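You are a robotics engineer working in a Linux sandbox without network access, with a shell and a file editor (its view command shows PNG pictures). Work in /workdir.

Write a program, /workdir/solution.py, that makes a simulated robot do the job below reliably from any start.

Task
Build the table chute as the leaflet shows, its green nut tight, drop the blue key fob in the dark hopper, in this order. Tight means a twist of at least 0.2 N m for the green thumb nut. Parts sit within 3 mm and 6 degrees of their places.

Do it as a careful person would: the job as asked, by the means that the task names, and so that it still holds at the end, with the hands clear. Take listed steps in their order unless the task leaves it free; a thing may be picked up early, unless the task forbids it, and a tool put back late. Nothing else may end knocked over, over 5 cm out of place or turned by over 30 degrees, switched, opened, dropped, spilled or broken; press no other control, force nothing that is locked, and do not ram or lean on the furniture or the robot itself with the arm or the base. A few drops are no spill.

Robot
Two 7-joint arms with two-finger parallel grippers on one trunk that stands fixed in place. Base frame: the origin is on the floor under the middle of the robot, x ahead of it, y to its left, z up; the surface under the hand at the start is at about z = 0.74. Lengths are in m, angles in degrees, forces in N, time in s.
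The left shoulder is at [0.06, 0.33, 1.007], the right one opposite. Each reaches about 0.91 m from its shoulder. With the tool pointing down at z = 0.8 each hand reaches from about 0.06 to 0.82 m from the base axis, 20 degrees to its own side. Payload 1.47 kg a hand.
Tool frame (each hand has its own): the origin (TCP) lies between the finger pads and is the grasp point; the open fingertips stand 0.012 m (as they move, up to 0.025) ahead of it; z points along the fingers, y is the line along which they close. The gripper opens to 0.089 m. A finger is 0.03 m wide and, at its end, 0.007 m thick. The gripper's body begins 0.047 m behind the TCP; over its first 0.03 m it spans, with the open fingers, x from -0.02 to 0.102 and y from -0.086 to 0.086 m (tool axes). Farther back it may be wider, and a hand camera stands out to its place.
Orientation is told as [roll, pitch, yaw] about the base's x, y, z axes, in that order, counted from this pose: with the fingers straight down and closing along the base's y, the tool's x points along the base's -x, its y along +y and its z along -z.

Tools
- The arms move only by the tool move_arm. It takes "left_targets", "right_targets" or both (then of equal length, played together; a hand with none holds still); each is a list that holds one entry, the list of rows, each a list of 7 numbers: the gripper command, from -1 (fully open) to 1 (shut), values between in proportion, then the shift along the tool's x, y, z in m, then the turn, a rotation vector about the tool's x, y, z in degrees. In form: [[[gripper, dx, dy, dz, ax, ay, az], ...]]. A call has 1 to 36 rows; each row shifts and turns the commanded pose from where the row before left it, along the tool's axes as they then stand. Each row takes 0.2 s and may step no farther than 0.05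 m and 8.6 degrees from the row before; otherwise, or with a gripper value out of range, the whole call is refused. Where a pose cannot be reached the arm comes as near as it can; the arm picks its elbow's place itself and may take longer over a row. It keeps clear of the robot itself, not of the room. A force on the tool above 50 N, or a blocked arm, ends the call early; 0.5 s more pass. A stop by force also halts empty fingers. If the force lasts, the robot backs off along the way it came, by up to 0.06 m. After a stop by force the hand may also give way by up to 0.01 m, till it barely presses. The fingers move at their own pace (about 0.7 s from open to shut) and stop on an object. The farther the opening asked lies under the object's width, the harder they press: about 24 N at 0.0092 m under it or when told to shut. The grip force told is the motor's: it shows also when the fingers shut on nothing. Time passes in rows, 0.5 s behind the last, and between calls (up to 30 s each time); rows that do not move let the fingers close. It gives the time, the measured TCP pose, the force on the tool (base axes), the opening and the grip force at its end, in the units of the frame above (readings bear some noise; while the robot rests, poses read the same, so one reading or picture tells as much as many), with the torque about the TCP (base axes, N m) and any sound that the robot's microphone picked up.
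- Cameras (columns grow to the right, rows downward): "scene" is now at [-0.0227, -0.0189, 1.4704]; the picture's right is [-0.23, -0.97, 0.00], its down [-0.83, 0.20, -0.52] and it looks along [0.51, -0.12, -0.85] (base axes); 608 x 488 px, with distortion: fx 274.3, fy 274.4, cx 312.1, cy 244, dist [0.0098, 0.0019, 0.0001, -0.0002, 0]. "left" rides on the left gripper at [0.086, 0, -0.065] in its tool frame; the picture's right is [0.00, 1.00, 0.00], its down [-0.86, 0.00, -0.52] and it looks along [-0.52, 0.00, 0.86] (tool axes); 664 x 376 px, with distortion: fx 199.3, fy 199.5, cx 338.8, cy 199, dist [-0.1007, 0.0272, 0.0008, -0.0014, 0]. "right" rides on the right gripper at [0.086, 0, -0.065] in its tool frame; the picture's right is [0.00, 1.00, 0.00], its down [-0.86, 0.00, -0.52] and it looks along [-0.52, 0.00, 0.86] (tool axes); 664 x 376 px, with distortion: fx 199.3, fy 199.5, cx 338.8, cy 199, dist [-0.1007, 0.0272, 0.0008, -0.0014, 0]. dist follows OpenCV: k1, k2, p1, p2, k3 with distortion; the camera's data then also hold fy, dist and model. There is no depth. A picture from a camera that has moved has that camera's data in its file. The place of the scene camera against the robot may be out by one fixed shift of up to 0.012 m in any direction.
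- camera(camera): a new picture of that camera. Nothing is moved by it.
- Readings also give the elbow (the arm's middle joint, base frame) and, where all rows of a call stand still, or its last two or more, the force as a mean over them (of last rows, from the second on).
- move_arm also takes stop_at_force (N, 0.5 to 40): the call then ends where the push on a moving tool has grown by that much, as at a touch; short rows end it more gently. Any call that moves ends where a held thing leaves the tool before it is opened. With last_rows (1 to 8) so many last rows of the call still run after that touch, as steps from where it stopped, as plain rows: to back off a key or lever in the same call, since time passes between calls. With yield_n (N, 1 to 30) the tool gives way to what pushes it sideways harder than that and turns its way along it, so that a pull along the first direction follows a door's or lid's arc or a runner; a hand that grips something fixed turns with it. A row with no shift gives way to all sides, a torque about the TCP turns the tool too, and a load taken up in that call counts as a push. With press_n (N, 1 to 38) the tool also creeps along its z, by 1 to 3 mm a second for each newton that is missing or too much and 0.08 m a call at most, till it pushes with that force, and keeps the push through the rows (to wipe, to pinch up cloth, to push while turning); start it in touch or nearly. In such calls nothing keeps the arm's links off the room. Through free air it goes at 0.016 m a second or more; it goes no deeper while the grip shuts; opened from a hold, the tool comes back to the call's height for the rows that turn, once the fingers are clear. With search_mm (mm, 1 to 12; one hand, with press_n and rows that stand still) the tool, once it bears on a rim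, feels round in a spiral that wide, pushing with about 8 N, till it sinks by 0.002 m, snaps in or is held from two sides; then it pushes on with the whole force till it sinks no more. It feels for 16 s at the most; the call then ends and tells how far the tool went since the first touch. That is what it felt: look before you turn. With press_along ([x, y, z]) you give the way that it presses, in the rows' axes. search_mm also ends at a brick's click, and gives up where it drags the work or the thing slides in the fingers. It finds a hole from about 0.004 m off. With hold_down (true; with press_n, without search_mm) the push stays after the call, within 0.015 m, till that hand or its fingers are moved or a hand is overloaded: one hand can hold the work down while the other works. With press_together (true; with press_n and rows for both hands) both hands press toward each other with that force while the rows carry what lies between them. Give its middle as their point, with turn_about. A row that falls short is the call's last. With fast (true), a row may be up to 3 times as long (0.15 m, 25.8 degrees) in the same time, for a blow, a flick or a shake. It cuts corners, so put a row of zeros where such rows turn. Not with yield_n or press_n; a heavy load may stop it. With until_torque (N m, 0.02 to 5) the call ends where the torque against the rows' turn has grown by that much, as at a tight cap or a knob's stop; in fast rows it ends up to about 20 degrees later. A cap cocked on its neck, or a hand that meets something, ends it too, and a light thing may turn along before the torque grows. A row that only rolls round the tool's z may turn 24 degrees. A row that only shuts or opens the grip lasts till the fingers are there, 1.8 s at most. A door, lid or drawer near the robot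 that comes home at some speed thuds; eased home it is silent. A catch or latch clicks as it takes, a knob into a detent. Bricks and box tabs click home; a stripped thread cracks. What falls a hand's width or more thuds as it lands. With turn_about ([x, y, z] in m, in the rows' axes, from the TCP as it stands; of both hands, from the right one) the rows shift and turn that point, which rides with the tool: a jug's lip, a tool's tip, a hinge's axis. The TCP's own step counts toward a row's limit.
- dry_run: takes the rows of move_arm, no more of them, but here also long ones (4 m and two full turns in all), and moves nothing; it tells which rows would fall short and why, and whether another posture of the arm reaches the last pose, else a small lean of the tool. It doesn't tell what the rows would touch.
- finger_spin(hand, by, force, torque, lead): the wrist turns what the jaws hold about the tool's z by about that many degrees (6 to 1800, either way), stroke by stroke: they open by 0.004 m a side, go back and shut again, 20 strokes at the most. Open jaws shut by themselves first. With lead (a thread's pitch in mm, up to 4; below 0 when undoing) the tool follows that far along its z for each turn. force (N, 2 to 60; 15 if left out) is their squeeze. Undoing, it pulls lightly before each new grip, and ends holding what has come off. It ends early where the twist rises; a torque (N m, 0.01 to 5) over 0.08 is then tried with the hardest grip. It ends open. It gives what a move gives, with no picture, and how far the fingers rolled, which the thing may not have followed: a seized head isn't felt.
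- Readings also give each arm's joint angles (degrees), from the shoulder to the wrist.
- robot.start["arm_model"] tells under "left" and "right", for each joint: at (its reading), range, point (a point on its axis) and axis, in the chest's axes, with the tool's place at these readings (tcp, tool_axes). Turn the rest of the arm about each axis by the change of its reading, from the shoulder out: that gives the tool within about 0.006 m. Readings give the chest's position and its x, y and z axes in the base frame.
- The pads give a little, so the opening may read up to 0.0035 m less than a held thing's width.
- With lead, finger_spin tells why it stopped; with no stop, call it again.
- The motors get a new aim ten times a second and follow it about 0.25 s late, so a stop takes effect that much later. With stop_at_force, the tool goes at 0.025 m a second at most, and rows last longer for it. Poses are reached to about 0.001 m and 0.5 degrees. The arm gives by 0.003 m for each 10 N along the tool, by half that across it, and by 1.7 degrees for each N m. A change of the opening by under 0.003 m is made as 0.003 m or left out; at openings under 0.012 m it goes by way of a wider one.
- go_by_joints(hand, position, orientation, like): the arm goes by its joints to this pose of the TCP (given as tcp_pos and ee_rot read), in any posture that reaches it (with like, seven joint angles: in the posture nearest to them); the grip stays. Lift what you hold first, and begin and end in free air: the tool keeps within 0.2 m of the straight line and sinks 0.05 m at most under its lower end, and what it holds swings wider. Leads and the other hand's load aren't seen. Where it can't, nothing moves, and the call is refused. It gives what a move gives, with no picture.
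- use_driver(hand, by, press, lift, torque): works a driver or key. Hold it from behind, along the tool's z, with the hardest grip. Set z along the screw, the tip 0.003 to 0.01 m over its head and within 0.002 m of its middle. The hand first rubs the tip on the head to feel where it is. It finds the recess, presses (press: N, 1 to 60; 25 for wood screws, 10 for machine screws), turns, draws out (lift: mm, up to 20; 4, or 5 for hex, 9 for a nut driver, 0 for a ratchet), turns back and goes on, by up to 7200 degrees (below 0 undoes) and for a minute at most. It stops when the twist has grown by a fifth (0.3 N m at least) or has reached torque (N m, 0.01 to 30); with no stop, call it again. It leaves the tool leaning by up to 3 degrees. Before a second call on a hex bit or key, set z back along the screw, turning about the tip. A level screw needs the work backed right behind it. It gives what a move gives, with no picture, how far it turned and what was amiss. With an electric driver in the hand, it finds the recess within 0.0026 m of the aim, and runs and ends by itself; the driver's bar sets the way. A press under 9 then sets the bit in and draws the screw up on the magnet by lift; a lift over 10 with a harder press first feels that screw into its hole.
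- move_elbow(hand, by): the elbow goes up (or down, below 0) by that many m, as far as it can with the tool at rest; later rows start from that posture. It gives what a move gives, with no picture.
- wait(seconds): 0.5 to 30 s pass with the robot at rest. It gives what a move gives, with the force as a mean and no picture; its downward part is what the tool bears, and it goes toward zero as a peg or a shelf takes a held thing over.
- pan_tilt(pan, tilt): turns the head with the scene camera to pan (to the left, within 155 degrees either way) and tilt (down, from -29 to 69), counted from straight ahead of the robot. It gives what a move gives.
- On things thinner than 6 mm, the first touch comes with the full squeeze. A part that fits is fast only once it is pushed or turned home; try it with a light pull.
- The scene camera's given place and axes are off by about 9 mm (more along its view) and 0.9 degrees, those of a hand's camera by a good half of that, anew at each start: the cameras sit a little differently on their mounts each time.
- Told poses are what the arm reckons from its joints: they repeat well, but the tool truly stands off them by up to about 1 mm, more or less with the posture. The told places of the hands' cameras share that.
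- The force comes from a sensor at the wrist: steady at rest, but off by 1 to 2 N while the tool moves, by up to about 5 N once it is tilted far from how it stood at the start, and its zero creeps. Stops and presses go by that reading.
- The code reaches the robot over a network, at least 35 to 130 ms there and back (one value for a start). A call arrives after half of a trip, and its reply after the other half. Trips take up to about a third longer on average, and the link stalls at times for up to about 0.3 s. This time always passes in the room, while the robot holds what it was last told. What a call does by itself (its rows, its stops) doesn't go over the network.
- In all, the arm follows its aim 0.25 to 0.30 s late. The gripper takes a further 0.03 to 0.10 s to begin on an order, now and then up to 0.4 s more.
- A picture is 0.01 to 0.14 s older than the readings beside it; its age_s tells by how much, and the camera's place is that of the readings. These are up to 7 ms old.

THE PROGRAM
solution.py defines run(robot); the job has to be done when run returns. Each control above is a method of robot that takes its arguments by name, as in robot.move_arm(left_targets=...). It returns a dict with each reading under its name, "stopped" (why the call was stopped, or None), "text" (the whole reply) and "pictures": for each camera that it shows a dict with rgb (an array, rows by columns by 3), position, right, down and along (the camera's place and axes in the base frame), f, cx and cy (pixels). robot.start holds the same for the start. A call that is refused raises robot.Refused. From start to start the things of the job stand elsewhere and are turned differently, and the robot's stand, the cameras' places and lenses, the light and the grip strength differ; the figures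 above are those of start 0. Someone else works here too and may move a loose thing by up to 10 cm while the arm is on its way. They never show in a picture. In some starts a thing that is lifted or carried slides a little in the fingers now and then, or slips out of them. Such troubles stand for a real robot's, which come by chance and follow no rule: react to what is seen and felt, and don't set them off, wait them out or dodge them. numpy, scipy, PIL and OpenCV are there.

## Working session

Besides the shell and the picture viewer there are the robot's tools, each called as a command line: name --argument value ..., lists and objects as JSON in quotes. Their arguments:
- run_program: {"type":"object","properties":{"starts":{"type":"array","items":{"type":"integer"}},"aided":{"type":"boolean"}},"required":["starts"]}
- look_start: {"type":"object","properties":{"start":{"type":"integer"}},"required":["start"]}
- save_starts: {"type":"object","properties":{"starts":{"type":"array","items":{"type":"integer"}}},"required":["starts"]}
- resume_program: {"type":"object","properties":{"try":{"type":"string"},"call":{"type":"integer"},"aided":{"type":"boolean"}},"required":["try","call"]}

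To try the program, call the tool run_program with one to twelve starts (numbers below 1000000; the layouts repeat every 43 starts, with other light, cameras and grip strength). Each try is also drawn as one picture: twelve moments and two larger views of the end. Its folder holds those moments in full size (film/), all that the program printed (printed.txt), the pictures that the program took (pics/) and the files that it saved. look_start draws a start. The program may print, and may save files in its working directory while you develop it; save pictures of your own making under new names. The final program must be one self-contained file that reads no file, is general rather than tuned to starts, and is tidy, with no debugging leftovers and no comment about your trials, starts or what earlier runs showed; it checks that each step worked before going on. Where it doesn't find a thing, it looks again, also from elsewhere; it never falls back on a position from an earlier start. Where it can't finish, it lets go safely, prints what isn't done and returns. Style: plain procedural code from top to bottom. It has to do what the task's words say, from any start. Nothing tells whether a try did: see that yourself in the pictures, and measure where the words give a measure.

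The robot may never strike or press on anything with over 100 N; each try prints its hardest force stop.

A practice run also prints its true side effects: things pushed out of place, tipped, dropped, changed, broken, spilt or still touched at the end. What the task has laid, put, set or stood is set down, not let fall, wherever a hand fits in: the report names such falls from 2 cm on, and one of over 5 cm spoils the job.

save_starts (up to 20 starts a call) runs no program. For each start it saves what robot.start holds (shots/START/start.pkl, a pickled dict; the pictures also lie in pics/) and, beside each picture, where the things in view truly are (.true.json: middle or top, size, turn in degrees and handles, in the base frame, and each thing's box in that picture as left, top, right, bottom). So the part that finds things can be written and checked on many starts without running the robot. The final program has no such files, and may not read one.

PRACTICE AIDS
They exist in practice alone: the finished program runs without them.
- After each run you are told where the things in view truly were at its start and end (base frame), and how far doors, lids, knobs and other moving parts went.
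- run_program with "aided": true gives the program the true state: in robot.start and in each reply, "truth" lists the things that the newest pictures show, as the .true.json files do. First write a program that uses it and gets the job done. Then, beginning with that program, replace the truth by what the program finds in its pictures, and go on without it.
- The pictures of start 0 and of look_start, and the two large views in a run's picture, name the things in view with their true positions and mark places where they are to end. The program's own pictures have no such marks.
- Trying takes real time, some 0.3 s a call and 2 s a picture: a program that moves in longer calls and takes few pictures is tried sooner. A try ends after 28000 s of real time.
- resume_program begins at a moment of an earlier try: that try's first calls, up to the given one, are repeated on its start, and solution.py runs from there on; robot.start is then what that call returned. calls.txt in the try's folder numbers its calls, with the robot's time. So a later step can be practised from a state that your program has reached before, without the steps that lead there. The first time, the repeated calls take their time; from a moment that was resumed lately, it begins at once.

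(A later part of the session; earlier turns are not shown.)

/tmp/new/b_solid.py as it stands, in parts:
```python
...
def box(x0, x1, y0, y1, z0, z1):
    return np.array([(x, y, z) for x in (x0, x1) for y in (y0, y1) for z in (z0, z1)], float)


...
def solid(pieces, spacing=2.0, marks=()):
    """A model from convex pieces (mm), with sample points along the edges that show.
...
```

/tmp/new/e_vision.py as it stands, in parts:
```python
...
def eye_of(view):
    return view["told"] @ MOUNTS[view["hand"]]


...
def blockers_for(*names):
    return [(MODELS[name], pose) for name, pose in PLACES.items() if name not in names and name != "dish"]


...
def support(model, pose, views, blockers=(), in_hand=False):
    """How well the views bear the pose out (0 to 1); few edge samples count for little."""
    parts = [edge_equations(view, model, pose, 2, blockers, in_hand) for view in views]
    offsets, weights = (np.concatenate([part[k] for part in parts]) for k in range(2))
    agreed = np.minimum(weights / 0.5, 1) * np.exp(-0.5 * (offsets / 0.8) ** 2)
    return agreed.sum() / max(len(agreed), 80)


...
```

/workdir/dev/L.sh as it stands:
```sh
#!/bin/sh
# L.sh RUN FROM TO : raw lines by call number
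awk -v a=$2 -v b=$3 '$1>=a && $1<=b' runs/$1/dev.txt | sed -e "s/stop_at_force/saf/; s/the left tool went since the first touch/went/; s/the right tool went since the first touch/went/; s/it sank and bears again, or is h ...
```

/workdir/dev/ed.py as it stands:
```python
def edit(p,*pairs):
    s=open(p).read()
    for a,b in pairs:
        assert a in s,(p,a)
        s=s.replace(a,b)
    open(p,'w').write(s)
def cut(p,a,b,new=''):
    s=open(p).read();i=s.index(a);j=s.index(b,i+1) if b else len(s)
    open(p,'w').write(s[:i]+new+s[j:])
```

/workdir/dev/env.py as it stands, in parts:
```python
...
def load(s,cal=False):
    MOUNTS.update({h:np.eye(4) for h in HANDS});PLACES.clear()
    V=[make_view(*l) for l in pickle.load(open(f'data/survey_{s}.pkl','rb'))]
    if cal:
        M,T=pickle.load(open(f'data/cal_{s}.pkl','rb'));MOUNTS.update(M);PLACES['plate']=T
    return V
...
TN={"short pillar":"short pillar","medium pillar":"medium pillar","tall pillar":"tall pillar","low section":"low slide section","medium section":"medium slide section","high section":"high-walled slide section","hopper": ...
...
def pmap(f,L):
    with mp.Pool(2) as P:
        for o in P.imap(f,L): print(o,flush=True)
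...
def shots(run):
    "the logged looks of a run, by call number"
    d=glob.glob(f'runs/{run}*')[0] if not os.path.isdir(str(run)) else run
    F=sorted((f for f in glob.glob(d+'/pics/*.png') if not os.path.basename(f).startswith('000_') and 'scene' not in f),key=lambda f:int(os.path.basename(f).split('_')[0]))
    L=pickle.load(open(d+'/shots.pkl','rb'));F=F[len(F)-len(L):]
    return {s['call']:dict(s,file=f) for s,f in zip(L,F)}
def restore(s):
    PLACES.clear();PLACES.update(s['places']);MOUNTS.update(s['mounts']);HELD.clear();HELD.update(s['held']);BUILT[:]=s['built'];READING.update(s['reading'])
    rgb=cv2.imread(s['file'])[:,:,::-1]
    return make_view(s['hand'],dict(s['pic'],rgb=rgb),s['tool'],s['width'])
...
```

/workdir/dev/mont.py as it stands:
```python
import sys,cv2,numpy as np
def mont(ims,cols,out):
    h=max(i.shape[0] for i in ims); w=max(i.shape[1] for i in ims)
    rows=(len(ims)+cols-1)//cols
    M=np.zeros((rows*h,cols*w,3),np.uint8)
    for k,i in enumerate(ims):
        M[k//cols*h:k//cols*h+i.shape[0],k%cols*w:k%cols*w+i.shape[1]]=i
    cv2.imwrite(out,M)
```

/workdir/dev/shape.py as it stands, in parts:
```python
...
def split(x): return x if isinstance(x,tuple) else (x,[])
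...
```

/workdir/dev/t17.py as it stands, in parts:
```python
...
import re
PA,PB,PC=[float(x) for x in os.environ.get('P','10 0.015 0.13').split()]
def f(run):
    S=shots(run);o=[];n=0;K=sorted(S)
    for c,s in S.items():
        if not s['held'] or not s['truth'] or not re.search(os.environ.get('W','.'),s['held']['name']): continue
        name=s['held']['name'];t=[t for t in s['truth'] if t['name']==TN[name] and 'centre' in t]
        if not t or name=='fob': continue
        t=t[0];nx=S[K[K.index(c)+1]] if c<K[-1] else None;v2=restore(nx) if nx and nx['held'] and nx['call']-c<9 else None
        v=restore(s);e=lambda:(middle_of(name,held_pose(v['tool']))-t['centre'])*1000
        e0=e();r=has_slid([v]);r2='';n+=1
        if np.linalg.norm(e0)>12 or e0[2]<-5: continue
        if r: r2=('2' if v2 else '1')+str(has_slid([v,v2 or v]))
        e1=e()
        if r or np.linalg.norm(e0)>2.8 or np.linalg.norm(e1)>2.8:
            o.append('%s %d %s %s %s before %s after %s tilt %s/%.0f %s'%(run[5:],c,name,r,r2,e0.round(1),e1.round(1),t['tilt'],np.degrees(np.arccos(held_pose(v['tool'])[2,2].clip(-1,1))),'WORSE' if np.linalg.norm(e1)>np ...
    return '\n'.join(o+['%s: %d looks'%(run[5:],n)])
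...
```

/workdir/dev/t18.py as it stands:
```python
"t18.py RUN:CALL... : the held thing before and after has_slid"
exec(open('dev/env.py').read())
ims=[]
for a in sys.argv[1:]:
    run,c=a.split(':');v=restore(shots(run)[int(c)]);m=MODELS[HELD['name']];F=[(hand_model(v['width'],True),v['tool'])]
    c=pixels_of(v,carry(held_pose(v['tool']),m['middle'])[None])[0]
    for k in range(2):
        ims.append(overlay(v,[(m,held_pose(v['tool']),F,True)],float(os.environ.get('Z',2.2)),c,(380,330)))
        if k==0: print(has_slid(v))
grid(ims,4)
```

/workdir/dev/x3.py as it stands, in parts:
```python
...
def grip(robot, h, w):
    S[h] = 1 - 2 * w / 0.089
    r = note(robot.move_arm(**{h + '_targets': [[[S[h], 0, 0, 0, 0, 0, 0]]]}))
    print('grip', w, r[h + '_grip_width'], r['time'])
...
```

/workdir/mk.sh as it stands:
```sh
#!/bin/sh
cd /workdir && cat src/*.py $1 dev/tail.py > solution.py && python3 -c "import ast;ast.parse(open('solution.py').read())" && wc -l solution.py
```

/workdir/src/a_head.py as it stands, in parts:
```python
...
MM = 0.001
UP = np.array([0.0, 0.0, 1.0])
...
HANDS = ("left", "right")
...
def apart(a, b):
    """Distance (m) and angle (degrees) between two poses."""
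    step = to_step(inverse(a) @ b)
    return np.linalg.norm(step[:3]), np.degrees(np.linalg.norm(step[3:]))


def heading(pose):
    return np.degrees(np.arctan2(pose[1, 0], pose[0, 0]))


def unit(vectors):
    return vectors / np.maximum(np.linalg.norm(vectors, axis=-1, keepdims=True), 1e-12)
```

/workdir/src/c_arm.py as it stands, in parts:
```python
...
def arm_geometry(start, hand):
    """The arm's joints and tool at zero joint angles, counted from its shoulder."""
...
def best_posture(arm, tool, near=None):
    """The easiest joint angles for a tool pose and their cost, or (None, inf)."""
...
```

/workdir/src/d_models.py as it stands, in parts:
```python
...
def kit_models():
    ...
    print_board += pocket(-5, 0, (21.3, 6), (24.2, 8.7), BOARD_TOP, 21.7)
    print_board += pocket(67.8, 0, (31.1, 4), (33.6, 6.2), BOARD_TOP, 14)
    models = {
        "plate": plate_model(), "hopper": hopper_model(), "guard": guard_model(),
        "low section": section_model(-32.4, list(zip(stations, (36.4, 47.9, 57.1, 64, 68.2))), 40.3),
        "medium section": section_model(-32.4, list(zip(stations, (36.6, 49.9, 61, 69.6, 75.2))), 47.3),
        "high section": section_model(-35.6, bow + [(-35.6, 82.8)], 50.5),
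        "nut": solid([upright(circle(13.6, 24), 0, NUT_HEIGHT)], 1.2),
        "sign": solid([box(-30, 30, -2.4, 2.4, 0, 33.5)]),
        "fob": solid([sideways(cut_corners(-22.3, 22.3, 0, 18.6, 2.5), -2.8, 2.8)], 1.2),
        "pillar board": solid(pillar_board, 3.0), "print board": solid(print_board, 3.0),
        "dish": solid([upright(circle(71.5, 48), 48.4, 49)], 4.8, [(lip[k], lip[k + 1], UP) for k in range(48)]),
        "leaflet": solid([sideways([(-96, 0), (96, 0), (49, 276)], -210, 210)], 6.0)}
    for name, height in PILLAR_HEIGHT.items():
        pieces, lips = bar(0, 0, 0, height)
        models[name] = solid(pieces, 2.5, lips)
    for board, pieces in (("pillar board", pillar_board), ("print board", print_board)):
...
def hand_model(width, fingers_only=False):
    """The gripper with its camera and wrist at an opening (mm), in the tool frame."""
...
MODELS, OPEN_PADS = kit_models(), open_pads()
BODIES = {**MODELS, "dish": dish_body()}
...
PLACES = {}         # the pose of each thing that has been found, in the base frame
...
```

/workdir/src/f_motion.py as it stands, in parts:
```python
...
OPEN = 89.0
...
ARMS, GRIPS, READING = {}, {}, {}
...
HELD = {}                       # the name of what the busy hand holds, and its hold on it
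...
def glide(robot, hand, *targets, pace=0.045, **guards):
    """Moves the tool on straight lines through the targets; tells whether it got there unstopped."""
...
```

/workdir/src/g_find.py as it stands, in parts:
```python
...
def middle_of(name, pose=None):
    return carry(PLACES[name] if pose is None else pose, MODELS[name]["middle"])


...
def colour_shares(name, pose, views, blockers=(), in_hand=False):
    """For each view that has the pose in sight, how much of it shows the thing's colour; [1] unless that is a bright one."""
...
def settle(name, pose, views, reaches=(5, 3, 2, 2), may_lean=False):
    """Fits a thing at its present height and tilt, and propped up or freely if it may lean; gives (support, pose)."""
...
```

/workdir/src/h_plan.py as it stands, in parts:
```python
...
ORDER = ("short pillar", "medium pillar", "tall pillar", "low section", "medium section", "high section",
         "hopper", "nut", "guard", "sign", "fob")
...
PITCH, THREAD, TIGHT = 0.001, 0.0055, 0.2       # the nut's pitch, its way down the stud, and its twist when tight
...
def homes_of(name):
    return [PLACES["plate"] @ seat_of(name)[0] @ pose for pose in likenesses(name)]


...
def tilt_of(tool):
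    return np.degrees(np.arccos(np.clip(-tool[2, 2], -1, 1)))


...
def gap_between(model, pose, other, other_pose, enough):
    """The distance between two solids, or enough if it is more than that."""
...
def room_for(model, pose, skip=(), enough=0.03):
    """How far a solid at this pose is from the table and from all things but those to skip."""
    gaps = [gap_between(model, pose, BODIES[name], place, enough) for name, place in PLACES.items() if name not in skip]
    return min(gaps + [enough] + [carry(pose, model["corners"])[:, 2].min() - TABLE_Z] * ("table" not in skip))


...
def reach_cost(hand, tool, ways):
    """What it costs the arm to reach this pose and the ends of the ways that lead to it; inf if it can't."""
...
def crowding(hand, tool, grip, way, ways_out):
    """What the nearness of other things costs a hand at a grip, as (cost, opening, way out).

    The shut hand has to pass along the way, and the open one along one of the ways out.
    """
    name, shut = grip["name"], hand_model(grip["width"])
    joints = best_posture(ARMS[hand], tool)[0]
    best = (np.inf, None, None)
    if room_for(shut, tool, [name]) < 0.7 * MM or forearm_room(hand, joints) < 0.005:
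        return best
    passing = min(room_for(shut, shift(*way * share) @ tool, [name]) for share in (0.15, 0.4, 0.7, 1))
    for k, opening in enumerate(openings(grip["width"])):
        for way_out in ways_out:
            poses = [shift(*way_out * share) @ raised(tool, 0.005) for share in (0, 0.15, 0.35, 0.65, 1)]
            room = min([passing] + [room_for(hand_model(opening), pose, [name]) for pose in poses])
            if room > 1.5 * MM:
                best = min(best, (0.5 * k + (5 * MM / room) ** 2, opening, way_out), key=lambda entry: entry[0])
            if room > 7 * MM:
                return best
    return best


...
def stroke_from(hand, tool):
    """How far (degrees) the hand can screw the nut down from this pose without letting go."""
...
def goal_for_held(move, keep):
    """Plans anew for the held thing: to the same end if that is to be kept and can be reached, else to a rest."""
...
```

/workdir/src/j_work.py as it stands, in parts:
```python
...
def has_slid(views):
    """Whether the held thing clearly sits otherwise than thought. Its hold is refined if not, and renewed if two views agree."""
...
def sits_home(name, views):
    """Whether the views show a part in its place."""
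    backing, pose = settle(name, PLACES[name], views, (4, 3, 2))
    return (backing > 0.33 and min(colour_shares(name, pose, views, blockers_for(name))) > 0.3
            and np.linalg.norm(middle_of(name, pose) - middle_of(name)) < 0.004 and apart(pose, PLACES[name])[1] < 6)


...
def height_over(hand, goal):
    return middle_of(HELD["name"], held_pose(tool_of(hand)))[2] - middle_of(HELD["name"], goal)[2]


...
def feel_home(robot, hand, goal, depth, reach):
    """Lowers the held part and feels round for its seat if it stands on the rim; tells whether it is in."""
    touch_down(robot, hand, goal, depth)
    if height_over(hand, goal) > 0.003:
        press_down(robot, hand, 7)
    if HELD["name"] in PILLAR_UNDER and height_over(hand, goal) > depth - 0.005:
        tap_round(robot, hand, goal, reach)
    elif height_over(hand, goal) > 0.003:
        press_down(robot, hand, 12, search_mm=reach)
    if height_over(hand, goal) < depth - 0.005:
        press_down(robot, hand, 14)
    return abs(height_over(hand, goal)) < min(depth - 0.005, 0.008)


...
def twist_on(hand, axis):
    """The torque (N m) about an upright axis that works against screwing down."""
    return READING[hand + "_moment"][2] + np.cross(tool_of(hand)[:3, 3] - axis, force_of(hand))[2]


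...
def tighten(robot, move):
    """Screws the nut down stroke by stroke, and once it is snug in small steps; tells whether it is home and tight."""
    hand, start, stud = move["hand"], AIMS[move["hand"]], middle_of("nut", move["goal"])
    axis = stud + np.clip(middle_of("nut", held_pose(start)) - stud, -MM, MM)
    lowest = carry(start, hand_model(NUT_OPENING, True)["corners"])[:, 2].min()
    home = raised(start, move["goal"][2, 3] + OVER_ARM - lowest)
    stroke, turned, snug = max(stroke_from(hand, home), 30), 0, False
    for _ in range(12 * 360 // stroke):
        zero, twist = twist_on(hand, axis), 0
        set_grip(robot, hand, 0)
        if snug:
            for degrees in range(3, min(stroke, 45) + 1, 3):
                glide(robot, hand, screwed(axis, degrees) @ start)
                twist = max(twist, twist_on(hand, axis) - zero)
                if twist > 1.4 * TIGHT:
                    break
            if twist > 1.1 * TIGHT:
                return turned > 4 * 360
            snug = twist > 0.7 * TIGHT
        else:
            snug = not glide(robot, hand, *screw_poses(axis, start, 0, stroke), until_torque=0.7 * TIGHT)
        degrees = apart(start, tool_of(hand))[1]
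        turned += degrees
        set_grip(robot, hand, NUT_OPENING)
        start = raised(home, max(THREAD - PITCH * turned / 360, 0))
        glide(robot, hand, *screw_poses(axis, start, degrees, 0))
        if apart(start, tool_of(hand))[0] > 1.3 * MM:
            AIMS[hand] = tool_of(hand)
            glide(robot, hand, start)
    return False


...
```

```bash
cd /workdir; cat > dev/t20.py <<'E'
exec(open('dev/env.py').read())
st=pickle.load(open('shots/0/start.pkl','rb'))
for h in HANDS: ARMS[h]=arm_geometry(st,h);GRIPS[h]=OPEN
S=shots('022_start58')
for c in (341,349,369,377):
    v=restore(S[c]);hand='right';hold=HELD['hold']
    for home in homes_of('sign'):
        tool=home@hold
        if best_posture(ARMS[hand],tool)[0] is None: continue
        print(c,heading(tool).round(),tilt_of(tool).round(),'reach',reach_cost(hand,tool,[0.023*UP]))
        for w in (60,67,72,80):
            print('  ',w,{n:round(1000*gap_between(hand_model(w),tool,BODIES[n],p,0.01),1) for n,p in PLACES.items() if gap_between(hand_model(w),tool,BODIES[n],p,0.01)<0.006})
E
python3 dev/t20.py
cat > dev/t21.py <<'E'
exec(open('dev/env.py').read())
D=[]
for run in sorted(glob.glob('runs/02[12]*')):
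    S=shots(run);K=sorted(S)
    for a,b in zip(K,K[1:]):
        s,h=S[a],S[b]
        if not s['held'] and h['held'] and h['held']['name']=='sign': D.append(s)
def f(p):
    H,T,W=p
    MODELS['sign']=solid([box(-W,W,-T,T,0,H)]);E=[];B=[]
    for s in D:
        v=restore(s);t=[t for t in s['truth'] if t['name']==TN['sign']][0]
        b,P=settle('sign',PLACES['sign'],[v]);b,P=settle('sign',P,[v])
        d=unit((middle_of('sign',P)-eye_of(v)[:3,3])*(1,1,0));E.append((middle_of('sign',P)-t['centre'])@d*1000);B.append(b)
    return p,np.round([np.mean(B),np.mean(E),np.std(E)],3)
pmap(f,[(H,T,30) for H in (33.5,34,34.5,35) for T in (2.0,2.4,2.7)])
print([t for t in D[0]['truth'] if t['name']==TN['sign']])
E
python3 dev/t21.py
```

```text
341 -0.0 30.0 reach 0.7539575541170741
   60 {'plate': np.float64(1.0), 'dish': np.float64(-3.7), 'short pillar': np.float64(5.7), 'medium pillar': np.float64(-28.2), 'tall pillar': np.float64(-3.3), 'low section': np.float64(-11.9), 'medium section': np.float64(-25.6), 'high section': np.float64(-23.8), 'hopper': np.float64(-3.4)}
   67 {'plate': np.float64(1.9), 'dish': np.float64(-2.1), 'short pillar': np.float64(5.8), 'medium pillar': np.float64(-28.2), 'tall pillar': np.float64(-3.9), 'low section': np.float64(-12.2), 'medium section': np.float64(-25.6), 'high section': np.float64(-23.8), 'hopper': np.float64(-3.4)}
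   72 {'plate': np.float64(3.2), 'dish': np.float64(-0.9), 'short pillar': np.float64(5.7), 'medium pillar': np.float64(-28.2), 'tall pillar': np.float64(-4.8), 'low section': np.float64(-12.0), 'medium section': np.float64(-25.6), 'high section': np.float64(-23.8), 'hopper': np.float64(-3.4)}
   80 {'dish': np.float64(1.2), 'short pillar': np.float64(4.7), 'medium pillar': np.float64(-28.2), 'tall pillar': np.float64(-5.2), 'low section': np.float64(-11.4), 'medium section': np.float64(-25.6), 'high section': np.float64(-23.8), 'hopper': np.float64(-3.4)}
341 180.0 30.0 reach 1.4824887366143495
   60 {'plate': np.float64(1.0), 'dish': np.float64(2.8), 'low section': np.float64(4.6)}
   67 {'plate': np.float64(1.9), 'dish': np.float64(3.0), 'low section': np.float64(5.4)}
   72 {'plate': np.float64(3.2), 'dish': np.float64(2.9)}
   80 {'dish': np.float64(3.9), 'low section': np.float64(5.8)}
349 -0.0 33.0 reach 0.8914490657464362
   60 {'plate': np.float64(0.1), 'dish': np.float64(-3.8), 'short pillar': np.float64(5.7), 'medium pillar': np.float64(-29.8), 'tall pillar': np.float64(-3.6), 'low section': np.float64(-11.4), 'medium section': np.float64(-25.4), 'high section': np.float64(-23.6), 'hopper': np.float64(3.5)}
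   67 {'plate': np.float64(1.4), 'dish': np.float64(-3.4), 'short pillar': np.float64(3.9), 'medium pillar': np.float64(-29.8), 'tall pillar': np.float64(-4.8), 'low section': np.float64(-12.2), 'medium section': np.float64(-25.4), 'high section': np.float64(-23.6), 'hopper': np.float64(3.5)}
   72 {'plate': np.float64(2.7), 'dish': np.float64(-3.2), 'short pillar': np.float64(4.1), 'medium pillar': np.float64(-29.8), 'tall pillar': np.float64(-5.1), 'low section': np.float64(-12.2), 'medium section': np.float64(-25.4), 'high section': np.float64(-23.6), 'hopper': np.float64(3.5)}
   80 {'dish': np.float64(-0.9), 'short pillar': np.float64(4.9), 'medium pillar': np.float64(-29.8), 'tall pillar': np.float64(-6.2), 'low section': np.float64(-11.5), 'medium section': np.float64(-25.4), 'high section': np.float64(-23.6), 'hopper': np.float64(3.5)}
349 180.0 33.0 reach 2.0732369647374647
   60 {'plate': np.float64(0.1), 'dish': np.float64(2.8), 'low section': np.float64(4.6)}
   67 {'plate': np.float64(1.4), 'dish': np.float64(2.9), 'low section': np.float64(4.1)}
   72 {'plate': np.float64(2.7), 'dish': np.float64(3.8), 'low section': np.float64(4.8)}
   80 {'dish': np.float64(3.6), 'low section': np.float64(5.2)}
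369 -0.0 30.0 reach 0.7539575541170753
   60 {'plate': np.float64(1.0), 'dish': np.float64(-3.7), 'short pillar': np.float64(5.7), 'medium pillar': np.float64(-28.2), 'tall pillar': np.float64(-3.3), 'low section': np.float64(-11.9), 'medium section': np.float64(-25.6), 'high section': np.float64(-23.8), 'hopper': np.float64(-3.4)}
   67 {'plate': np.float64(1.9), 'dish': np.float64(-2.1), 'short pillar': np.float64(5.8), 'medium pillar': np.float64(-28.2), 'tall pillar': np.float64(-3.9), 'low section': np.float64(-12.2), 'medium section': np.float64(-25.6), 'high section': np.float64(-23.8), 'hopper': np.float64(-3.4)}
   72 {'plate': np.float64(3.2), 'dish': np.float64(-0.9), 'short pillar': np.float64(5.7), 'medium pillar': np.float64(-28.2), 'tall pillar': np.float64(-4.8), 'low section': np.float64(-12.0), 'medium section': np.float64(-25.6), 'high section': np.float64(-23.8), 'hopper': np.float64(-3.4)}
   80 {'dish': np.float64(1.2), 'short pillar': np.float64(4.7), 'medium pillar': np.float64(-28.2), 'tall pillar': np.float64(-5.2), 'low section': np.float64(-11.4), 'medium section': np.float64(-25.6), 'high section': np.float64(-23.8), 'hopper': np.float64(-3.4)}
369 180.0 30.0 reach 1.4824887366143507
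   60 {'plate': np.float64(1.0), 'dish': np.float64(2.8), 'low section': np.float64(4.6)}
   67 {'plate': np.float64(1.9), 'dish': np.float64(3.0), 'low section': np.float64(5.4)}
   72 {'plate': np.float64(3.2), 'dish': np.float64(2.9)}
   80 {'dish': np.float64(3.9), 'low section': np.float64(5.8)}
377 -0.0 32.0 reach 0.8457850923746767
   60 {'plate': np.float64(0.2), 'dish': np.float64(-3.5), 'short pillar': np.float64(5.8), 'medium pillar': np.float64(-29.5), 'tall pillar': np.float64(-3.7), 'low section': np.float64(-11.3), 'medium section': np.float64(-25.5), 'high section': np.float64(-23.7), 'hopper': np.float64(2.2)}
   67 {'plate': np.float64(1.8), 'dish': np.float64(-3.6), 'short pillar': np.float64(4.4), 'medium pillar': np.float64(-29.5), 'tall pillar': np.float64(-4.0), 'low section': np.float64(-12.1), 'medium section': np.float64(-25.5), 'high section': np.float64(-23.7), 'hopper': np.float64(2.2)}
   72 {'plate': np.float64(3.1), 'dish': np.float64(-3.0), 'short pillar': np.float64(4.8), 'medium pillar': np.float64(-29.5), 'tall pillar': np.float64(-5.0), 'low section': np.float64(-12.1), 'medium section': np.float64(-25.5), 'high section': np.float64(-23.7), 'hopper': np.float64(2.2)}
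   80 {'dish': np.float64(-0.8), 'short pillar': np.float64(5.5), 'medium pillar': np.float64(-29.5), 'tall pillar': np.float64(-5.6), 'low section': np.float64(-11.4), 'medium section': np.float64(-25.5), 'high section': np.float64(-23.7), 'hopper': np.float64(2.2)}
377 180.0 32.0 reach 1.8397725176446689
   60 {'plate': np.float64(0.2), 'dish': np.float64(3.2), 'low section': np.float64(4.6)}
   67 {'plate': np.float64(1.8), 'dish': np.float64(3.2), 'low section': np.float64(3.9)}
   72 {'plate': np.float64(3.1), 'dish': np.float64(4.1), 'low section': np.float64(4.6)}
   80 {'dish': np.float64(3.9), 'low section': np.float64(5.1)}
((33.5, 2.0, 30), array([0.744, 1.036, 1.048]))
((33.5, 2.4, 30), array([0.788, 1.107, 0.928]))
((33.5, 2.7, 30), array([0.791, 1.122, 0.986]))
((34, 2.0, 30), array([0.776, 0.354, 0.906]))
((34, 2.4, 30), array([0.798, 0.418, 0.866]))
((34, 2.7, 30), array([0.783, 0.416, 0.927]))
((34.5, 2.0, 30), array([ 0.746, -0.059,  1.229]))
((34.5, 2.4, 30), array([0.759, 0.063, 1.166]))
((34.5, 2.7, 30), array([0.746, 0.01 , 1.387]))
((35, 2.0, 30), array([ 0.719, -0.373,  1.169]))
((35, 2.4, 30), array([ 0.722, -0.025,  1.439]))
((35, 2.7, 30), array([0.712, 0.116, 1.557]))
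[{'name': 'green sign', 'centre': [0.282, -0.47, 0.763], 'size': [0.06, 0.005, 0.034], 'yaw': -93.0, 'tilt': 0, 'foot_top_z': [0.746, 0.78]}]
```

```bash
cd /workdir; python3 - <<'E'
import sys; sys.path.insert(0,'dev')
from ed import *
edit('src/d_models.py',("2.4, 0, 33.5)","2.4, 0, 34)"))
edit('dev/t18.py',("has_slid(v)","has_slid([v])"))
edit('dev/t17.py',("PA,PB,PC=[float(x) for x in os.environ.get('P','10 0.015 0.13').split()]\n",""))
E
python3 dev/t18.py 022_start57:58 022_start57:60 022_start65:389 022_start61:322; dev/L.sh 022_start63 52 84 180; dev/L.sh 022_start65 385 404 180
```

```text
True
True
True
True
 52 119.0 mv l 3 [516.4 167.4 914.2] F [ 0. 0.2 -1. ] w20.0 
 53 120.5 gj l dt2.0 dq61 off1 [589.4 -70. 951.7] F [-0.1 0.2 -0.8] w20.0 
 54 122.5 mv l 3 [589.4 -69.5 871.4] F [-0.2 0.3 -0.3] w20.0 
 55 123.9 #SLID short pillar [-0.2 0.6 2.7] gravity [ 0. -0. 1.] tilt 1 0
 55 123.9 mv l 2 {saf: 6} [589.3 -69.9 831.8] F [-0.2 0.2 -0.5] w20.0 
 56 126.3 mv l 1 [589.4 -70. 832.1] F [ 0.1 0.2 -0.5] w20.0 
 57 127.2 .look left held err [ 0.4 -1. 9. ] yaw -90.0 tilt 0
 57 127.2 = has_slid False held[ 0.7 -0.2 0. 0. 0. -0. ] 
 57 127.2 = plate_offset [0.9 0.5 0. ] y0 
 58 127.2 mv l 2 {saf: 4} [589.9 -70.9 826.3] F [ 1.1 -2.9 -0.4] w20.0 
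 59 128.6 mv l 12 {saf: 4} [590. -70.7 811.2] F [ 0.1 -1.9 -0.4] w20.0 row 8: touch 
 60 130.7 mv l 5 {press_n: 7} [590.3 -70.6 811.1] F [-2.5 -1.2 7.3] w20.0 
 61 132.4 mv l 5 {press_n: 12, search_mm: 4} [590.4 -71.1 810.7] F [-15. -0.2 9.6] w20.0 {went: [0.0, -0.0005, -0.0004]}
 62 149.2 mv l 5 {press_n: 14} [590.5 -71.1 810.2] F [-16. 0.7 13.6] w20.0 
 62 150.8 = feel_home False seated-aim [ 0.7 -2.6 8.1] seated-global [ 1.5 -2.1 8.1] 
 63 150.8 mv l 2 {saf: 15} [597.3 -66.8 834.2] F [-0.2 0.2 -0.6] w20.0 
 63 153.0 = goal_for_held <short pillar left c1.0 w20 tilt 0/0 cam -90/90 open 40/40> 
 64 153.0 mv l 2 [597.6 -67. 875.1] F [-0.4 0.1 -0.9] w20.0 
 65 154.6 gj l dt4.3 dq179 off3 [589.8 -70.6 871.9] F [-0.1 0.1 -0.6] w20.0 
 66 158.9 mv l 2 {saf: 6} [589.5 -70.3 831.1] F [-0.2 -0.2 -0.5] w20.0 
 67 161.5 mv l 1 [589.7 -70.4 831.6] F [ 0. 0. -0.6] w20.0 
 68 162.3 .look left held err [-0.5 1.3 8.5] yaw 90.0 tilt 1
 68 162.3 = has_slid False held[-0.7 0.3 0. -0. 0. -0. ] 
 68 162.3 = plate_offset [ 1.2 0.2 -0. ] y0 
 69 162.3 mv l 2 {saf: 4} [589.9 -70.1 828.7] F [-0.2 0.1 -0.8] w20.0 row 2: touch 
 70 163.7 mv l 5 {press_n: 7} [590. -69.8 813. ] F [-0.1 0.2 -0.2] w20.0 
 71 165.3 mv l 5 {press_n: 12, search_mm: 7} [588.1 -69.4 810.7] F [ 0.5 -0.2 0.2] w20.0 row 5: sank {went: [-0.0022, 0.0007, 0.0002]}
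 72 172.8 mv l 5 {press_n: 14} [588.8 -70. 810.5] F [-5.5 4.7 14.1] w20.0 
 72 174.5 = feel_home False seated-aim [-1.1 -0.6 8.4] seated-global [ 0.1 -0.4 8.4] 
 73 174.5 mv l 2 {saf: 15} [588.2 -69.6 831.3] F [ 0. -0.1 -0.6] w20.0 
 73 176.5 = goal_for_held <short pillar left c3.8 w20 tilt 0/0 cam -90/-90 open 40/40> 
 74 176.5 mv l 3 [585.4 -68.1 910.8] F [-0.2 0.1 -0.4] w20.0 
 75 178.2 gj l dt4.3 dq180 off0 [589.8 -70.1 871.9] F [-0.2 0. -0.4] w20.0 
 76 182.5 mv l 2 {saf: 6} [589.7 -69.7 831.7] F [-0.1 0.1 -0.5] w20.0 
 77 185.0 mv l 1 [589.8 -69.8 832.1] F [-0.2 0.4 -0.7] w20.0 
 78 185.8 .look left held err [-0.2 -0.8 9. ] yaw -90.0 tilt 1
 78 185.8 = has_slid False held[ 0.7 -0.1 0. 0. 0. 0. ] 
 78 185.8 = plate_offset [1. 0.6 0. ] y0 
 79 185.8 mv l 2 {saf: 4} [590.1 -70.4 826.1] F [ 0.1 -2.5 -0.3] w20.0 
 80 187.2 mv l 11 {saf: 4} [590. -70.3 810.7] F [-0.1 -1.9 -0.4] w20.0 row 8: touch 
 81 189.3 mv l 5 {press_n: 7} [590.3 -70.5 810.4] F [-2.9 -1.1 6.1] w20.0 
 82 190.9 mv l 5 {press_n: 12, search_mm: 10} [589.2 -70.6 810.2] F [-9.1 -4.6 7.6] w20.0 {went: [-0.0011, 0.0, -0.0003]}
 83 207.7 mv l 5 {press_n: 14} [589.7 -70.6 810. ] F [-11.9 -2.7 13.9] w20.4 
 83 209.4 = feel_home True seated-aim [-0.1 -2.3 7.9] seated-global [ 0.8 -1.7 7.9] 
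 84 209.4 mv l 2 [589.3 -70.6 810.2] F [-7.4 -6.8 1.2] w20.0 
 385 826.7 gj r dt3.0 dq85 off1 [ 540.7 -320.4 1047.2] F [ 0.7 0.4 -0.3] w58.0 
 386 829.7 mv r 5 [ 539.7 -319.5 886.6] F [0.1 0.3 0. ] w58.0 
 387 831.4 #SLID orange dish guard [ 1.9 -0.3 1.7] gravity [-0.6 0. 0.8] tilt 81 8
 387 831.4 mv r 2 {saf: 6} [ 539.9 -320.1 847. ] F [ 0. 0.2 -0.1] w58.0 
 388 833.9 mv r 1 [ 540. -320.2 847.2] F [ 0. 0.3 -0.2] w58.0 
 389 834.7 .look right held err [-0. -2.4 -2. ] yaw 180.0 tilt 8
 389 834.7 = has_slid True 
 390 834.7 mv r 2 [ 539.8 -346.1 877.4] F [ 0.1 0.4 -0.4] w58.0 
 391 836.2 .look right held err [-0.2 -2.3 -1.8] yaw 180.0 tilt 8
 391 836.2 = has_slid True held[3.3 0.6 0.9 0. 7.6 0. ] 
 391 836.2 = goal_for_held <guard right c1.2 w58 tilt 32/32 cam 90/90 open 78/78> 
 392 836.2 mv r 2 [ 539.4 -345.9 917.8] F [ 0. 0.3 -0.1] w58.0 
 393 837.9 gj r dt1.1 dq12 off0 [ 539.7 -319.7 888.5] F [-0.1 0.2 -0.1] w58.0 
 394 839.0 mv r 2 {saf: 6} [ 539.1 -319.3 848.8] F [-0.1 0.4 -0.1] w58.0 
 395 841.5 mv r 1 [ 539.2 -319.4 849.1] F [ 0. 0.3 -0.1] w58.0 
 396 842.4 .look right held err [ 0.7 1.2 -1. ] yaw -180.0 tilt 0
 396 842.4 = has_slid False held[-0.1 0.1 -0. -0. 0. 0. ] 
 396 842.4 = plate_offset [ 0.4 0.2 -0. ] y0 
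 397 842.4 mv r 2 {saf: 4} [ 539.5 -319.5 842.5] F [ 0. 0.2 -0.1] w58.0 
 398 843.9 mv r 11 {saf: 4} [ 539.9 -318.8 818.5] F [0.1 0.8 0.8] w58.0 row 10: touch 
 399 846.6 mv r 5 {press_n: 14} [ 540.6 -319. 818.2] F [-4.9 1. 14.8] w58.0 
 399 848.3 = feel_home True seated-aim [ 0.6 0.6 -1. ] seated-global [ 1. 0.8 -1. ] 
 400 848.3 #MOVED orange dish guard [0.541, -0.296, 0.793] -180.0 -> [0.54, -0.296, 0.796] -180.0 0
 400 848.3 mv r 2 [ 540.2 -318.9 821.2] F [-0.1 1.1 -0.6] w58.0 
 401 849.4 #MOVED orange dish guard [0.54, -0.296, 0.796] -180.0 -> [0.54, -0.294, 0.793] -180.0 3
 401 849.4 mv r 1 [ 540.3 -319.8 821. ] F [-0.2 0.3 0.1] w78.1 
 402 850.4 mv r 3 {saf: 8} [ 539.7 -361.7 888.8] F [-0.1 0.2 0. ] w78.1 
 403 854.5 .look right 
 403 854.5 = sits_home False sup 0.55 
 404 854.5 mv r 1 [ 539.7 -361.7 888.7] F [-0.1 0.4 0. ] w88.9 
```

View /workdir/view/a.png

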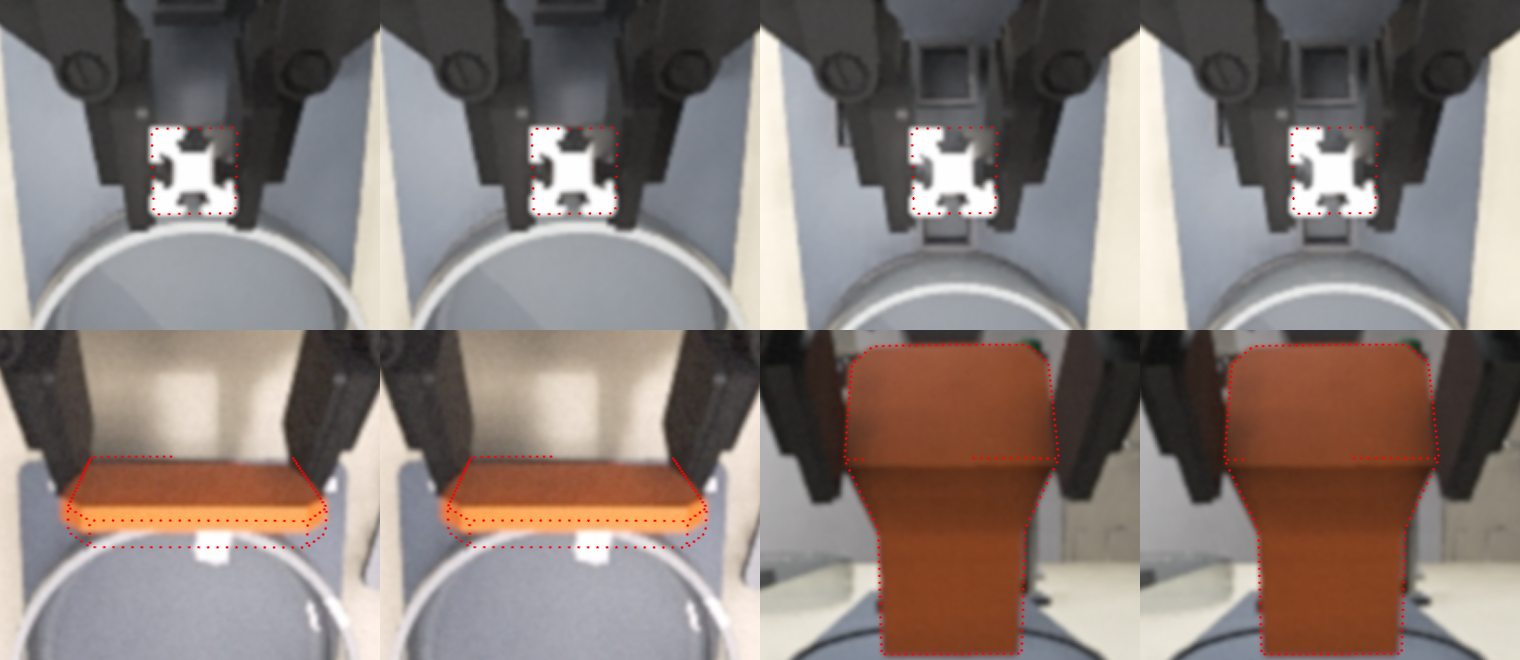

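```bash
cd /workdir; python3 dev/t17.py 021 022 > /tmp/t17_a.txt; python3 - <<'E'
import sys; sys.path.insert(0,'dev')
from ed import *
edit('src/e_vision.py',("max(len(agreed), 80)","max(len(agreed), 30 if in_hand else 80)"))
edit('src/h_plan.py',('''    The shut hand has to pass along the way, and the open one along one of the ways out.
    """
    name, shut = grip["name"], hand_model(grip["width"])
''','''    The shut hand has to pass along the way, and the open one along one of the ways out. With the thing
    already in the hand, the fingers may brush what is beside it.
    """
    name, shut, leeway = grip["name"], hand_model(grip["width"]), 0.003 * bool(HELD)
'''),("if room_for(shut, tool, [name]) < 0.7 * MM or","if room_for(shut, tool, [name]) + leeway < 0.7 * MM or"),
("room = min([passing] + [room_for(hand_model(opening), pose, [name]) for pose in poses])","room = min([passing] + [room_for(hand_model(opening), pose, [name]) for pose in poses]) + leeway"),
("            if room > 7 * MM:","            if room - leeway > 7 * MM:"))
edit('src/j_work.py',("    return abs(height_over(hand, goal)) < min(depth - 0.005, 0.008)\n",'    return -0.008 < height_over(hand, goal) < (0.008 if HELD["name"] == "hopper" else depth - 0.005)\n'),
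("stroke, turned, snug = max(stroke_from(hand, home), 30), 0, False","stroke, turned, snug, twist = max(stroke_from(hand, home), 30), 0, False, 0"),
("zero, twist = twist_on(hand, axis), 0","zero, before, twist = twist_on(hand, axis), twist, 0"),
("            if twist > 1.1 * TIGHT:\n","            if twist > 1.4 * TIGHT or min(before, twist) > 1.05 * TIGHT:\n"))
E
python3 dev/t17.py 021 022 > /tmp/t17_b.txt; grep -v looks /tmp/t17_a.txt; diff /tmp/t17_a.txt /tmp/t17_b.txt
```

```text
021_start43 195 high section True 2False before [-0.3  0.1 10.8] after [-0.   0.5 10.8] tilt 5/0 miss
021_start43 202 high section True 2False before [-0.3  0.1 10.5] after [-0.2  0.6 10.5] tilt 4/0 miss
021_start43 210 high section True 2True before [ 0.7 -0.9  9.7] after [ 0.7 -0.1 -0. ] tilt 1/0 
021_start45 60 short pillar False  before [0.6 1.9 3. ] after [0.7 1.5 3. ] tilt 0/0 miss
021_start45 159 medium section True 2True before [0.2 0.7 2.4] after [0.9 1.1 0.3] tilt 2/1 
021_start46 201 high section True 2True before [ 0.2  0.2 -1.1] after [ 0.4 -1.2  0.1] tilt 2/2 
021_start46 215 high section True 2True before [-0.9 -0.2 -0.9] after [-0.8 -0.2  0.7] tilt 2/2 
021_start47 172 low section True 2True before [-1.1 -0.   6.2] after [-1.7 -0.6  0.5] tilt 4/4 
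021_start48 59 short pillar False  before [ 1.1 -0.3  3.2] after [ 1.9 -0.1  3.2] tilt 0/0 miss
021_start48 84 medium pillar False  before [ 0.3 -0.2  2.9] after [ 0.2 -0.3  2.9] tilt 0/0 miss
021_start48 182 high section True 2True before [-0.5  0.5  6. ] after [-0.9  0.4  0.4] tilt 2/3 
021_start50 225 hopper True 2True before [1.9 0.1 3.5] after [ 0.7 -0.8  0.5] tilt 3/3 
021_start51 131 low section True 2True before [-0.1 -1.   5.6] after [ 0.4 -0.2  1. ] tilt 3/4 
021_start51 157 medium section True 2True before [ 0.1 -1.   3.4] after [ 0.4 -0.6  0.2] tilt 4/4 
021_start52 224 hopper False  before [ 1.3 -0.2  3.8] after [ 1.6 -0.4  3.9] tilt 3/0 miss
021_start52 245 nut True 2True before [ 1.7  0.8 -1.2] after [-0.3 -0.8 -2.1] tilt 2/0 
022_start56 157 medium section True 2True before [0.1 0.  4.9] after [ 0.9 -0.1  0.8] tilt 3/3 
022_start56 159 medium section True 2True before [ 0.1 -0.   4.8] after [1.  0.  0.9] tilt 3/3 
022_start56 189 high section True 2True before [0.5 0.9 3.9] after [0.7 0.6 0.8] tilt 2/3 
022_start56 191 high section True 2True before [-0.2  0.6  4.4] after [0.1 0.2 0.9] tilt 2/2 
022_start56 374 sign False  before [-0.4 -0.4  3.1] after [-1.2 -0.3  2.8] tilt 0/0 miss
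022_start57 58 short pillar True 2True before [1.  2.3 0.2] after [ 0.7 -3.6 -1.4] tilt 0/9 WORSE
022_start57 60 short pillar True 2True before [1.3 1.8 0.1] after [ 1.1 -4.1 -1.4] tilt 0/9 WORSE
022_start57 66 short pillar False  before [ 1.  -3.3 -2. ] after [ 1.  -3.3 -2.1] tilt 9/0 miss
022_start57 74 short pillar False  before [ 0.6 -3.8 -2.2] after [ 0.6 -3.7 -2.2] tilt 9/1 miss
022_start57 82 short pillar False  before [ 0.4 -3.1 -2.8] after [ 0.4 -3.2 -2.8] tilt 9/0 miss
022_start57 92 short pillar False  before [-3.   0.9 -3.2] after [-3.2  0.8 -2.9] tilt 9/0 miss
022_start58 341 sign True 2True before [ 3.  -0.4  0.1] after [ 0.8 -0.3  0.6] tilt 0/2 
022_start58 343 sign False  before [3.2 0.3 0.3] after [3.1 0.1 0.2] tilt 0/0 miss
022_start58 399 sign True 2False before [ 0.8 -0.2 -0.5] after [ 1.2 -0.4 -0.3] tilt 1/0 
022_start60 83 medium pillar False  before [-0.5 -0.5  3.1] after [-0.2 -0.5  3.1] tilt 0/0 miss
022_start60 200 hopper True 2True before [ 0.6 -0.2  3.9] after [ 0.1  0.9 -0.7] tilt 4/3 
022_start60 202 hopper True 2True before [0.8 0.4 4. ] after [ 0.3  1.3 -0.5] tilt 4/3 
022_start60 387 guard True 2True before [-0.7  0.7  0.9] after [-0.9  2.4  0.4] tilt 1/1 WORSE
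022_start60 393 guard False  before [-0.8  2.9  0.7] after [-0.7  2.9  0.8] tilt 0/0 miss
022_start60 415 sign True 2True before [ 1.5 -0.2  4.2] after [ 2.4 -0.1 -1. ] tilt 0/1 
022_start60 417 sign True 2True before [ 1.4 -0.6  4.8] after [ 2.5 -0.5 -0.5] tilt 0/1 
022_start61 55 short pillar False  before [ 0.  -1.3  2.5] after [-0.3 -1.2  2.5] tilt 0/0 
022_start61 322 guard True 2True before [-0.1 -1.   0.8] after [-0.4 -0.3 -0.2] tilt 5/3 
022_start61 324 guard True 2True before [-0.3 -0.7 -0. ] after [-0.6  0.1 -1. ] tilt 5/4 
022_start63 57 short pillar False  before [ 0.4 -1.   9. ] after [ 0.6 -1.7  9. ] tilt 0/0 miss
022_start63 68 short pillar False  before [-0.5  1.3  8.5] after [-0.2  0.6  8.5] tilt 1/0 miss
022_start63 78 short pillar False  before [-0.2 -0.8  9. ] after [-0.1 -1.5  9. ] tilt 1/0 miss
022_start63 179 medium section True 2True before [-0.1  0.3  3.4] after [0.1 0.1 0.2] tilt 3/2 
022_start63 181 medium section True 2True before [0.2 0.4 3.5] after [0.4 0.2 0.4] tilt 3/3 
022_start63 230 hopper True 2True before [ 0.9 -0.1  4.1] after [-1.4  1.2 -0.1] tilt 3/3 
022_start63 232 hopper True 2True before [ 1.  -0.2  4.3] after [-1.3  1.1  0.1] tilt 3/3 
022_start65 178 low section True 2True before [ 0.1 -0.3  4.7] after [ 0.2 -0.2 -0.1] tilt 4/4 
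022_start65 180 low section True 2True before [-0.3 -0.6  5.3] after [-0.2 -0.5  0.5] tilt 4/4 
022_start65 273 nut False  before [ 0.2  0.5 -2.6] after [ 0.4 -0.6 -2.8] tilt 1/0 miss
022_start65 389 guard True 2True before [-0.  -2.4 -2. ] after [ 0.6  0.7 -0.6] tilt 8/8 
022_start65 391 guard True 2True before [-0.2 -2.3 -1.8] after [0.3 0.6 0.1] tilt 8/8 
36,37c36,37
< 022_start57 58 short pillar True 2True before [1.  2.3 0.2] after [ 0.7 -3.6 -1.4] tilt 0/9 WORSE
< 022_start57 60 short pillar True 2True before [1.3 1.8 0.1] after [ 1.1 -4.1 -1.4] tilt 0/9 WORSE
---
> 022_start57 58 short pillar True 2False before [1.  2.3 0.2] after [0.7 2.2 0.3] tilt 0/0 
> 022_start57 60 short pillar True 2False before [1.3 1.8 0.1] after [1.  1.7 0.2] tilt 0/0 
```

```bash
cd /workdir; python3 - <<'E'
import sys; sys.path.insert(0,'dev')
from ed import *
edit('src/j_work.py',("            glide(robot, hand, start)\n    return False\n","            glide(robot, hand, start)\n    return twist > TIGHT\n"))
E
cat > dev/t22.py <<'E'
"t22.py RUNPREFIX... : sits_home on the logged looks"
exec(open('dev/env.py').read())
import re
def f(run):
    S=shots(run);o=[];last=[];name=None
    for l in open(run+'/dev.txt'):
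        m=re.match(r' *(\d+) +\S+ +put <(.*?) (left|right)',l)
        if m: name=m[2];last=[]
        m=re.match(r' *(\d+) +\S+ +\.look',l)
        if m and not S[int(m[1])]['held']: last.append(int(m[1]))
        if '= sits_home' in l:
            V=[restore(S[c]) for c in last]
            b,P=settle(name,PLACES[name],V,(4,3,2))
            o.append((run[5:],last[-1],name,len(V),b,min(colour_shares(name,P,V,blockers_for(name))),1000*np.linalg.norm(middle_of(name,P)-middle_of(name)),apart(P,PLACES[name])[1],sits_home(name,V)))
    return o
with mp.Pool(2) as P: R=sum(P.map(f,sorted(d for a in sys.argv[1:] for d in glob.glob('runs/%s*'%a))),[])
for n in ORDER[:-1]:
    A=np.array([r[4:8] for r in R if r[2]==n and r[3]==1]);print(n,len(A),np.percentile(A,[0,50,100],axis=0).T.round(2).tolist())
for r in R:
    if r[3]>1 or not r[-1]: print(*r[:4],np.round(r[4:8],2),r[-1])
E
python3 dev/t22.py 021 022
```

```text
multiprocessing.pool.RemoteTraceback: 
"""
Traceback (most recent call last):
  File "/workdir/dev/t22.py", line 13, in f
    b,P=settle(name,PLACES[name],V,(4,3,2))
                    ~~~~~~^^^^^^
KeyError: None
"""

The above exception was the direct cause of the following exception:

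Traceback (most recent call last):
  File "/workdir/dev/t22.py", line 16, in <module>
    with mp.Pool(2) as P: R=sum(P.map(f,sorted(d for a in sys.argv[1:] for d in glob.glob('runs/%s*'%a))),[])
                                ~~~~~^^^^^^^^^^^^^^^^^^^^^^^^^^^^^^^^^^^^^^^^^^^^^^^^^^^^^^^^^^^^^^^^^^^^
KeyError: None
```

```bash
cd /workdir; grep -m2 "put " runs/022_start55/dev.txt | cat -A | cut -c1-150; sed -i 's/+put <(\.\*?)/+put +<(.*?)/' dev/t22.py; python3 dev/t22.py 021 022
```

```text
  50  120.9  put  <short pillar left c1.3 w20 tilt 0/0 cam -90/90 open 40/40>$
  61  138.9  = put home  $
short pillar 24 [[0.4, 0.63, 0.81], [1.0, 1.0, 1.0], [0.19, 0.83, 2.57], [0.01, 0.47, 2.89]]
medium pillar 24 [[0.57, 0.69, 0.82], [1.0, 1.0, 1.0], [0.04, 0.48, 1.41], [0.04, 0.59, 3.85]]
tall pillar 24 [[0.57, 0.79, 0.9], [1.0, 1.0, 1.0], [0.02, 0.41, 1.28], [0.03, 0.52, 1.18]]
low section 24 [[0.46, 0.56, 0.7], [1.0, 1.0, 1.0], [0.12, 0.8, 1.83], [0.01, 0.17, 0.54]]
medium section 24 [[0.31, 0.48, 0.78], [1.0, 1.0, 1.0], [0.27, 0.62, 1.21], [0.01, 0.14, 1.15]]
high section 24 [[0.35, 0.56, 0.64], [1.0, 1.0, 1.0], [0.06, 0.54, 1.04], [0.03, 0.22, 0.76]]
hopper 24 [[0.5, 0.64, 0.7], [1.0, 1.0, 1.0], [0.25, 0.9, 2.04], [0.0, 0.16, 0.4]]
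nut 24 [[0.62, 0.73, 0.85], [1.0, 1.0, 1.0], [0.13, 0.93, 2.36], [0.0, 0.0, 0.0]]
guard 24 [[0.52, 0.87, 0.91], [1.0, 1.0, 1.0], [0.4, 1.92, 7.02], [0.01, 1.86, 5.14]]
sign 24 [[0.15, 0.87, 0.92], [0.32, 0.88, 0.92], [0.12, 0.81, 3.56], [0.03, 0.48, 9.71]]
021_start43 400 guard 1 [0.86 1.   5.32 0.01] False
021_start43 409 guard 5 [0.46 0.61 1.87 3.71] True
021_start46 431 guard 5 [0.75 0.99 2.26 0.2 ] True
021_start46 461 sign 1 [0.15 0.32 3.56 9.71] False
021_start46 473 sign 5 [0.27 0.04 2.52 1.43] False
021_start49 324 guard 1 [0.9  1.   4.28 2.44] False
021_start49 333 guard 5 [0.39 0.48 0.18 0.05] True
021_start51 365 guard 5 [0.48 0.75 0.56 0.58] True
021_start53 163 medium section 1 [0.31 1.   0.38 0.8 ] False
021_start53 173 medium section 5 [0.47 1.   0.34 0.09] True
022_start64 207 medium section 1 [0.31 1.   0.48 1.15] False
022_start64 220 medium section 5 [0.42 1.   1.21 0.98] True
022_start65 403 guard 1 [0.55 1.   7.02 1.88] False
022_start65 412 guard 5 [0.41 0.58 0.96 0.73] True
022_start66 396 guard 1 [0.52 1.   5.2  1.38] False
022_start66 405 guard 5 [0.43 0.74 2.44 3.32] True
```

```bash
cd /workdir; ./mk.sh; python3 dev/t20.py >/dev/null && echo ok; cat > dev/t23.py <<'E'
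exec(open('dev/env.py').read())
st=pickle.load(open('shots/0/start.pkl','rb'))
for h in HANDS: ARMS[h]=arm_geometry(st,h);GRIPS[h]=OPEN
S=shots('022_start58')
for c in (349,377,405):
    v=restore(S[c]);m=goal_for_held(dict(name='sign',hand='right',width=60,flaw=1,home=True),True);print(m['cost'],m['home'],m['going'])
E
python3 dev/t23.py
```

```text
2206 solution.py
ok
3.7650559174419977 True [80, array([-0.043,  0.   ,  0.067])]
3.405593488097983 True [80, array([-0.042,  0.   ,  0.068])]
3.579179457148319 True [80, array([-0.045,  0.   ,  0.066])]
```

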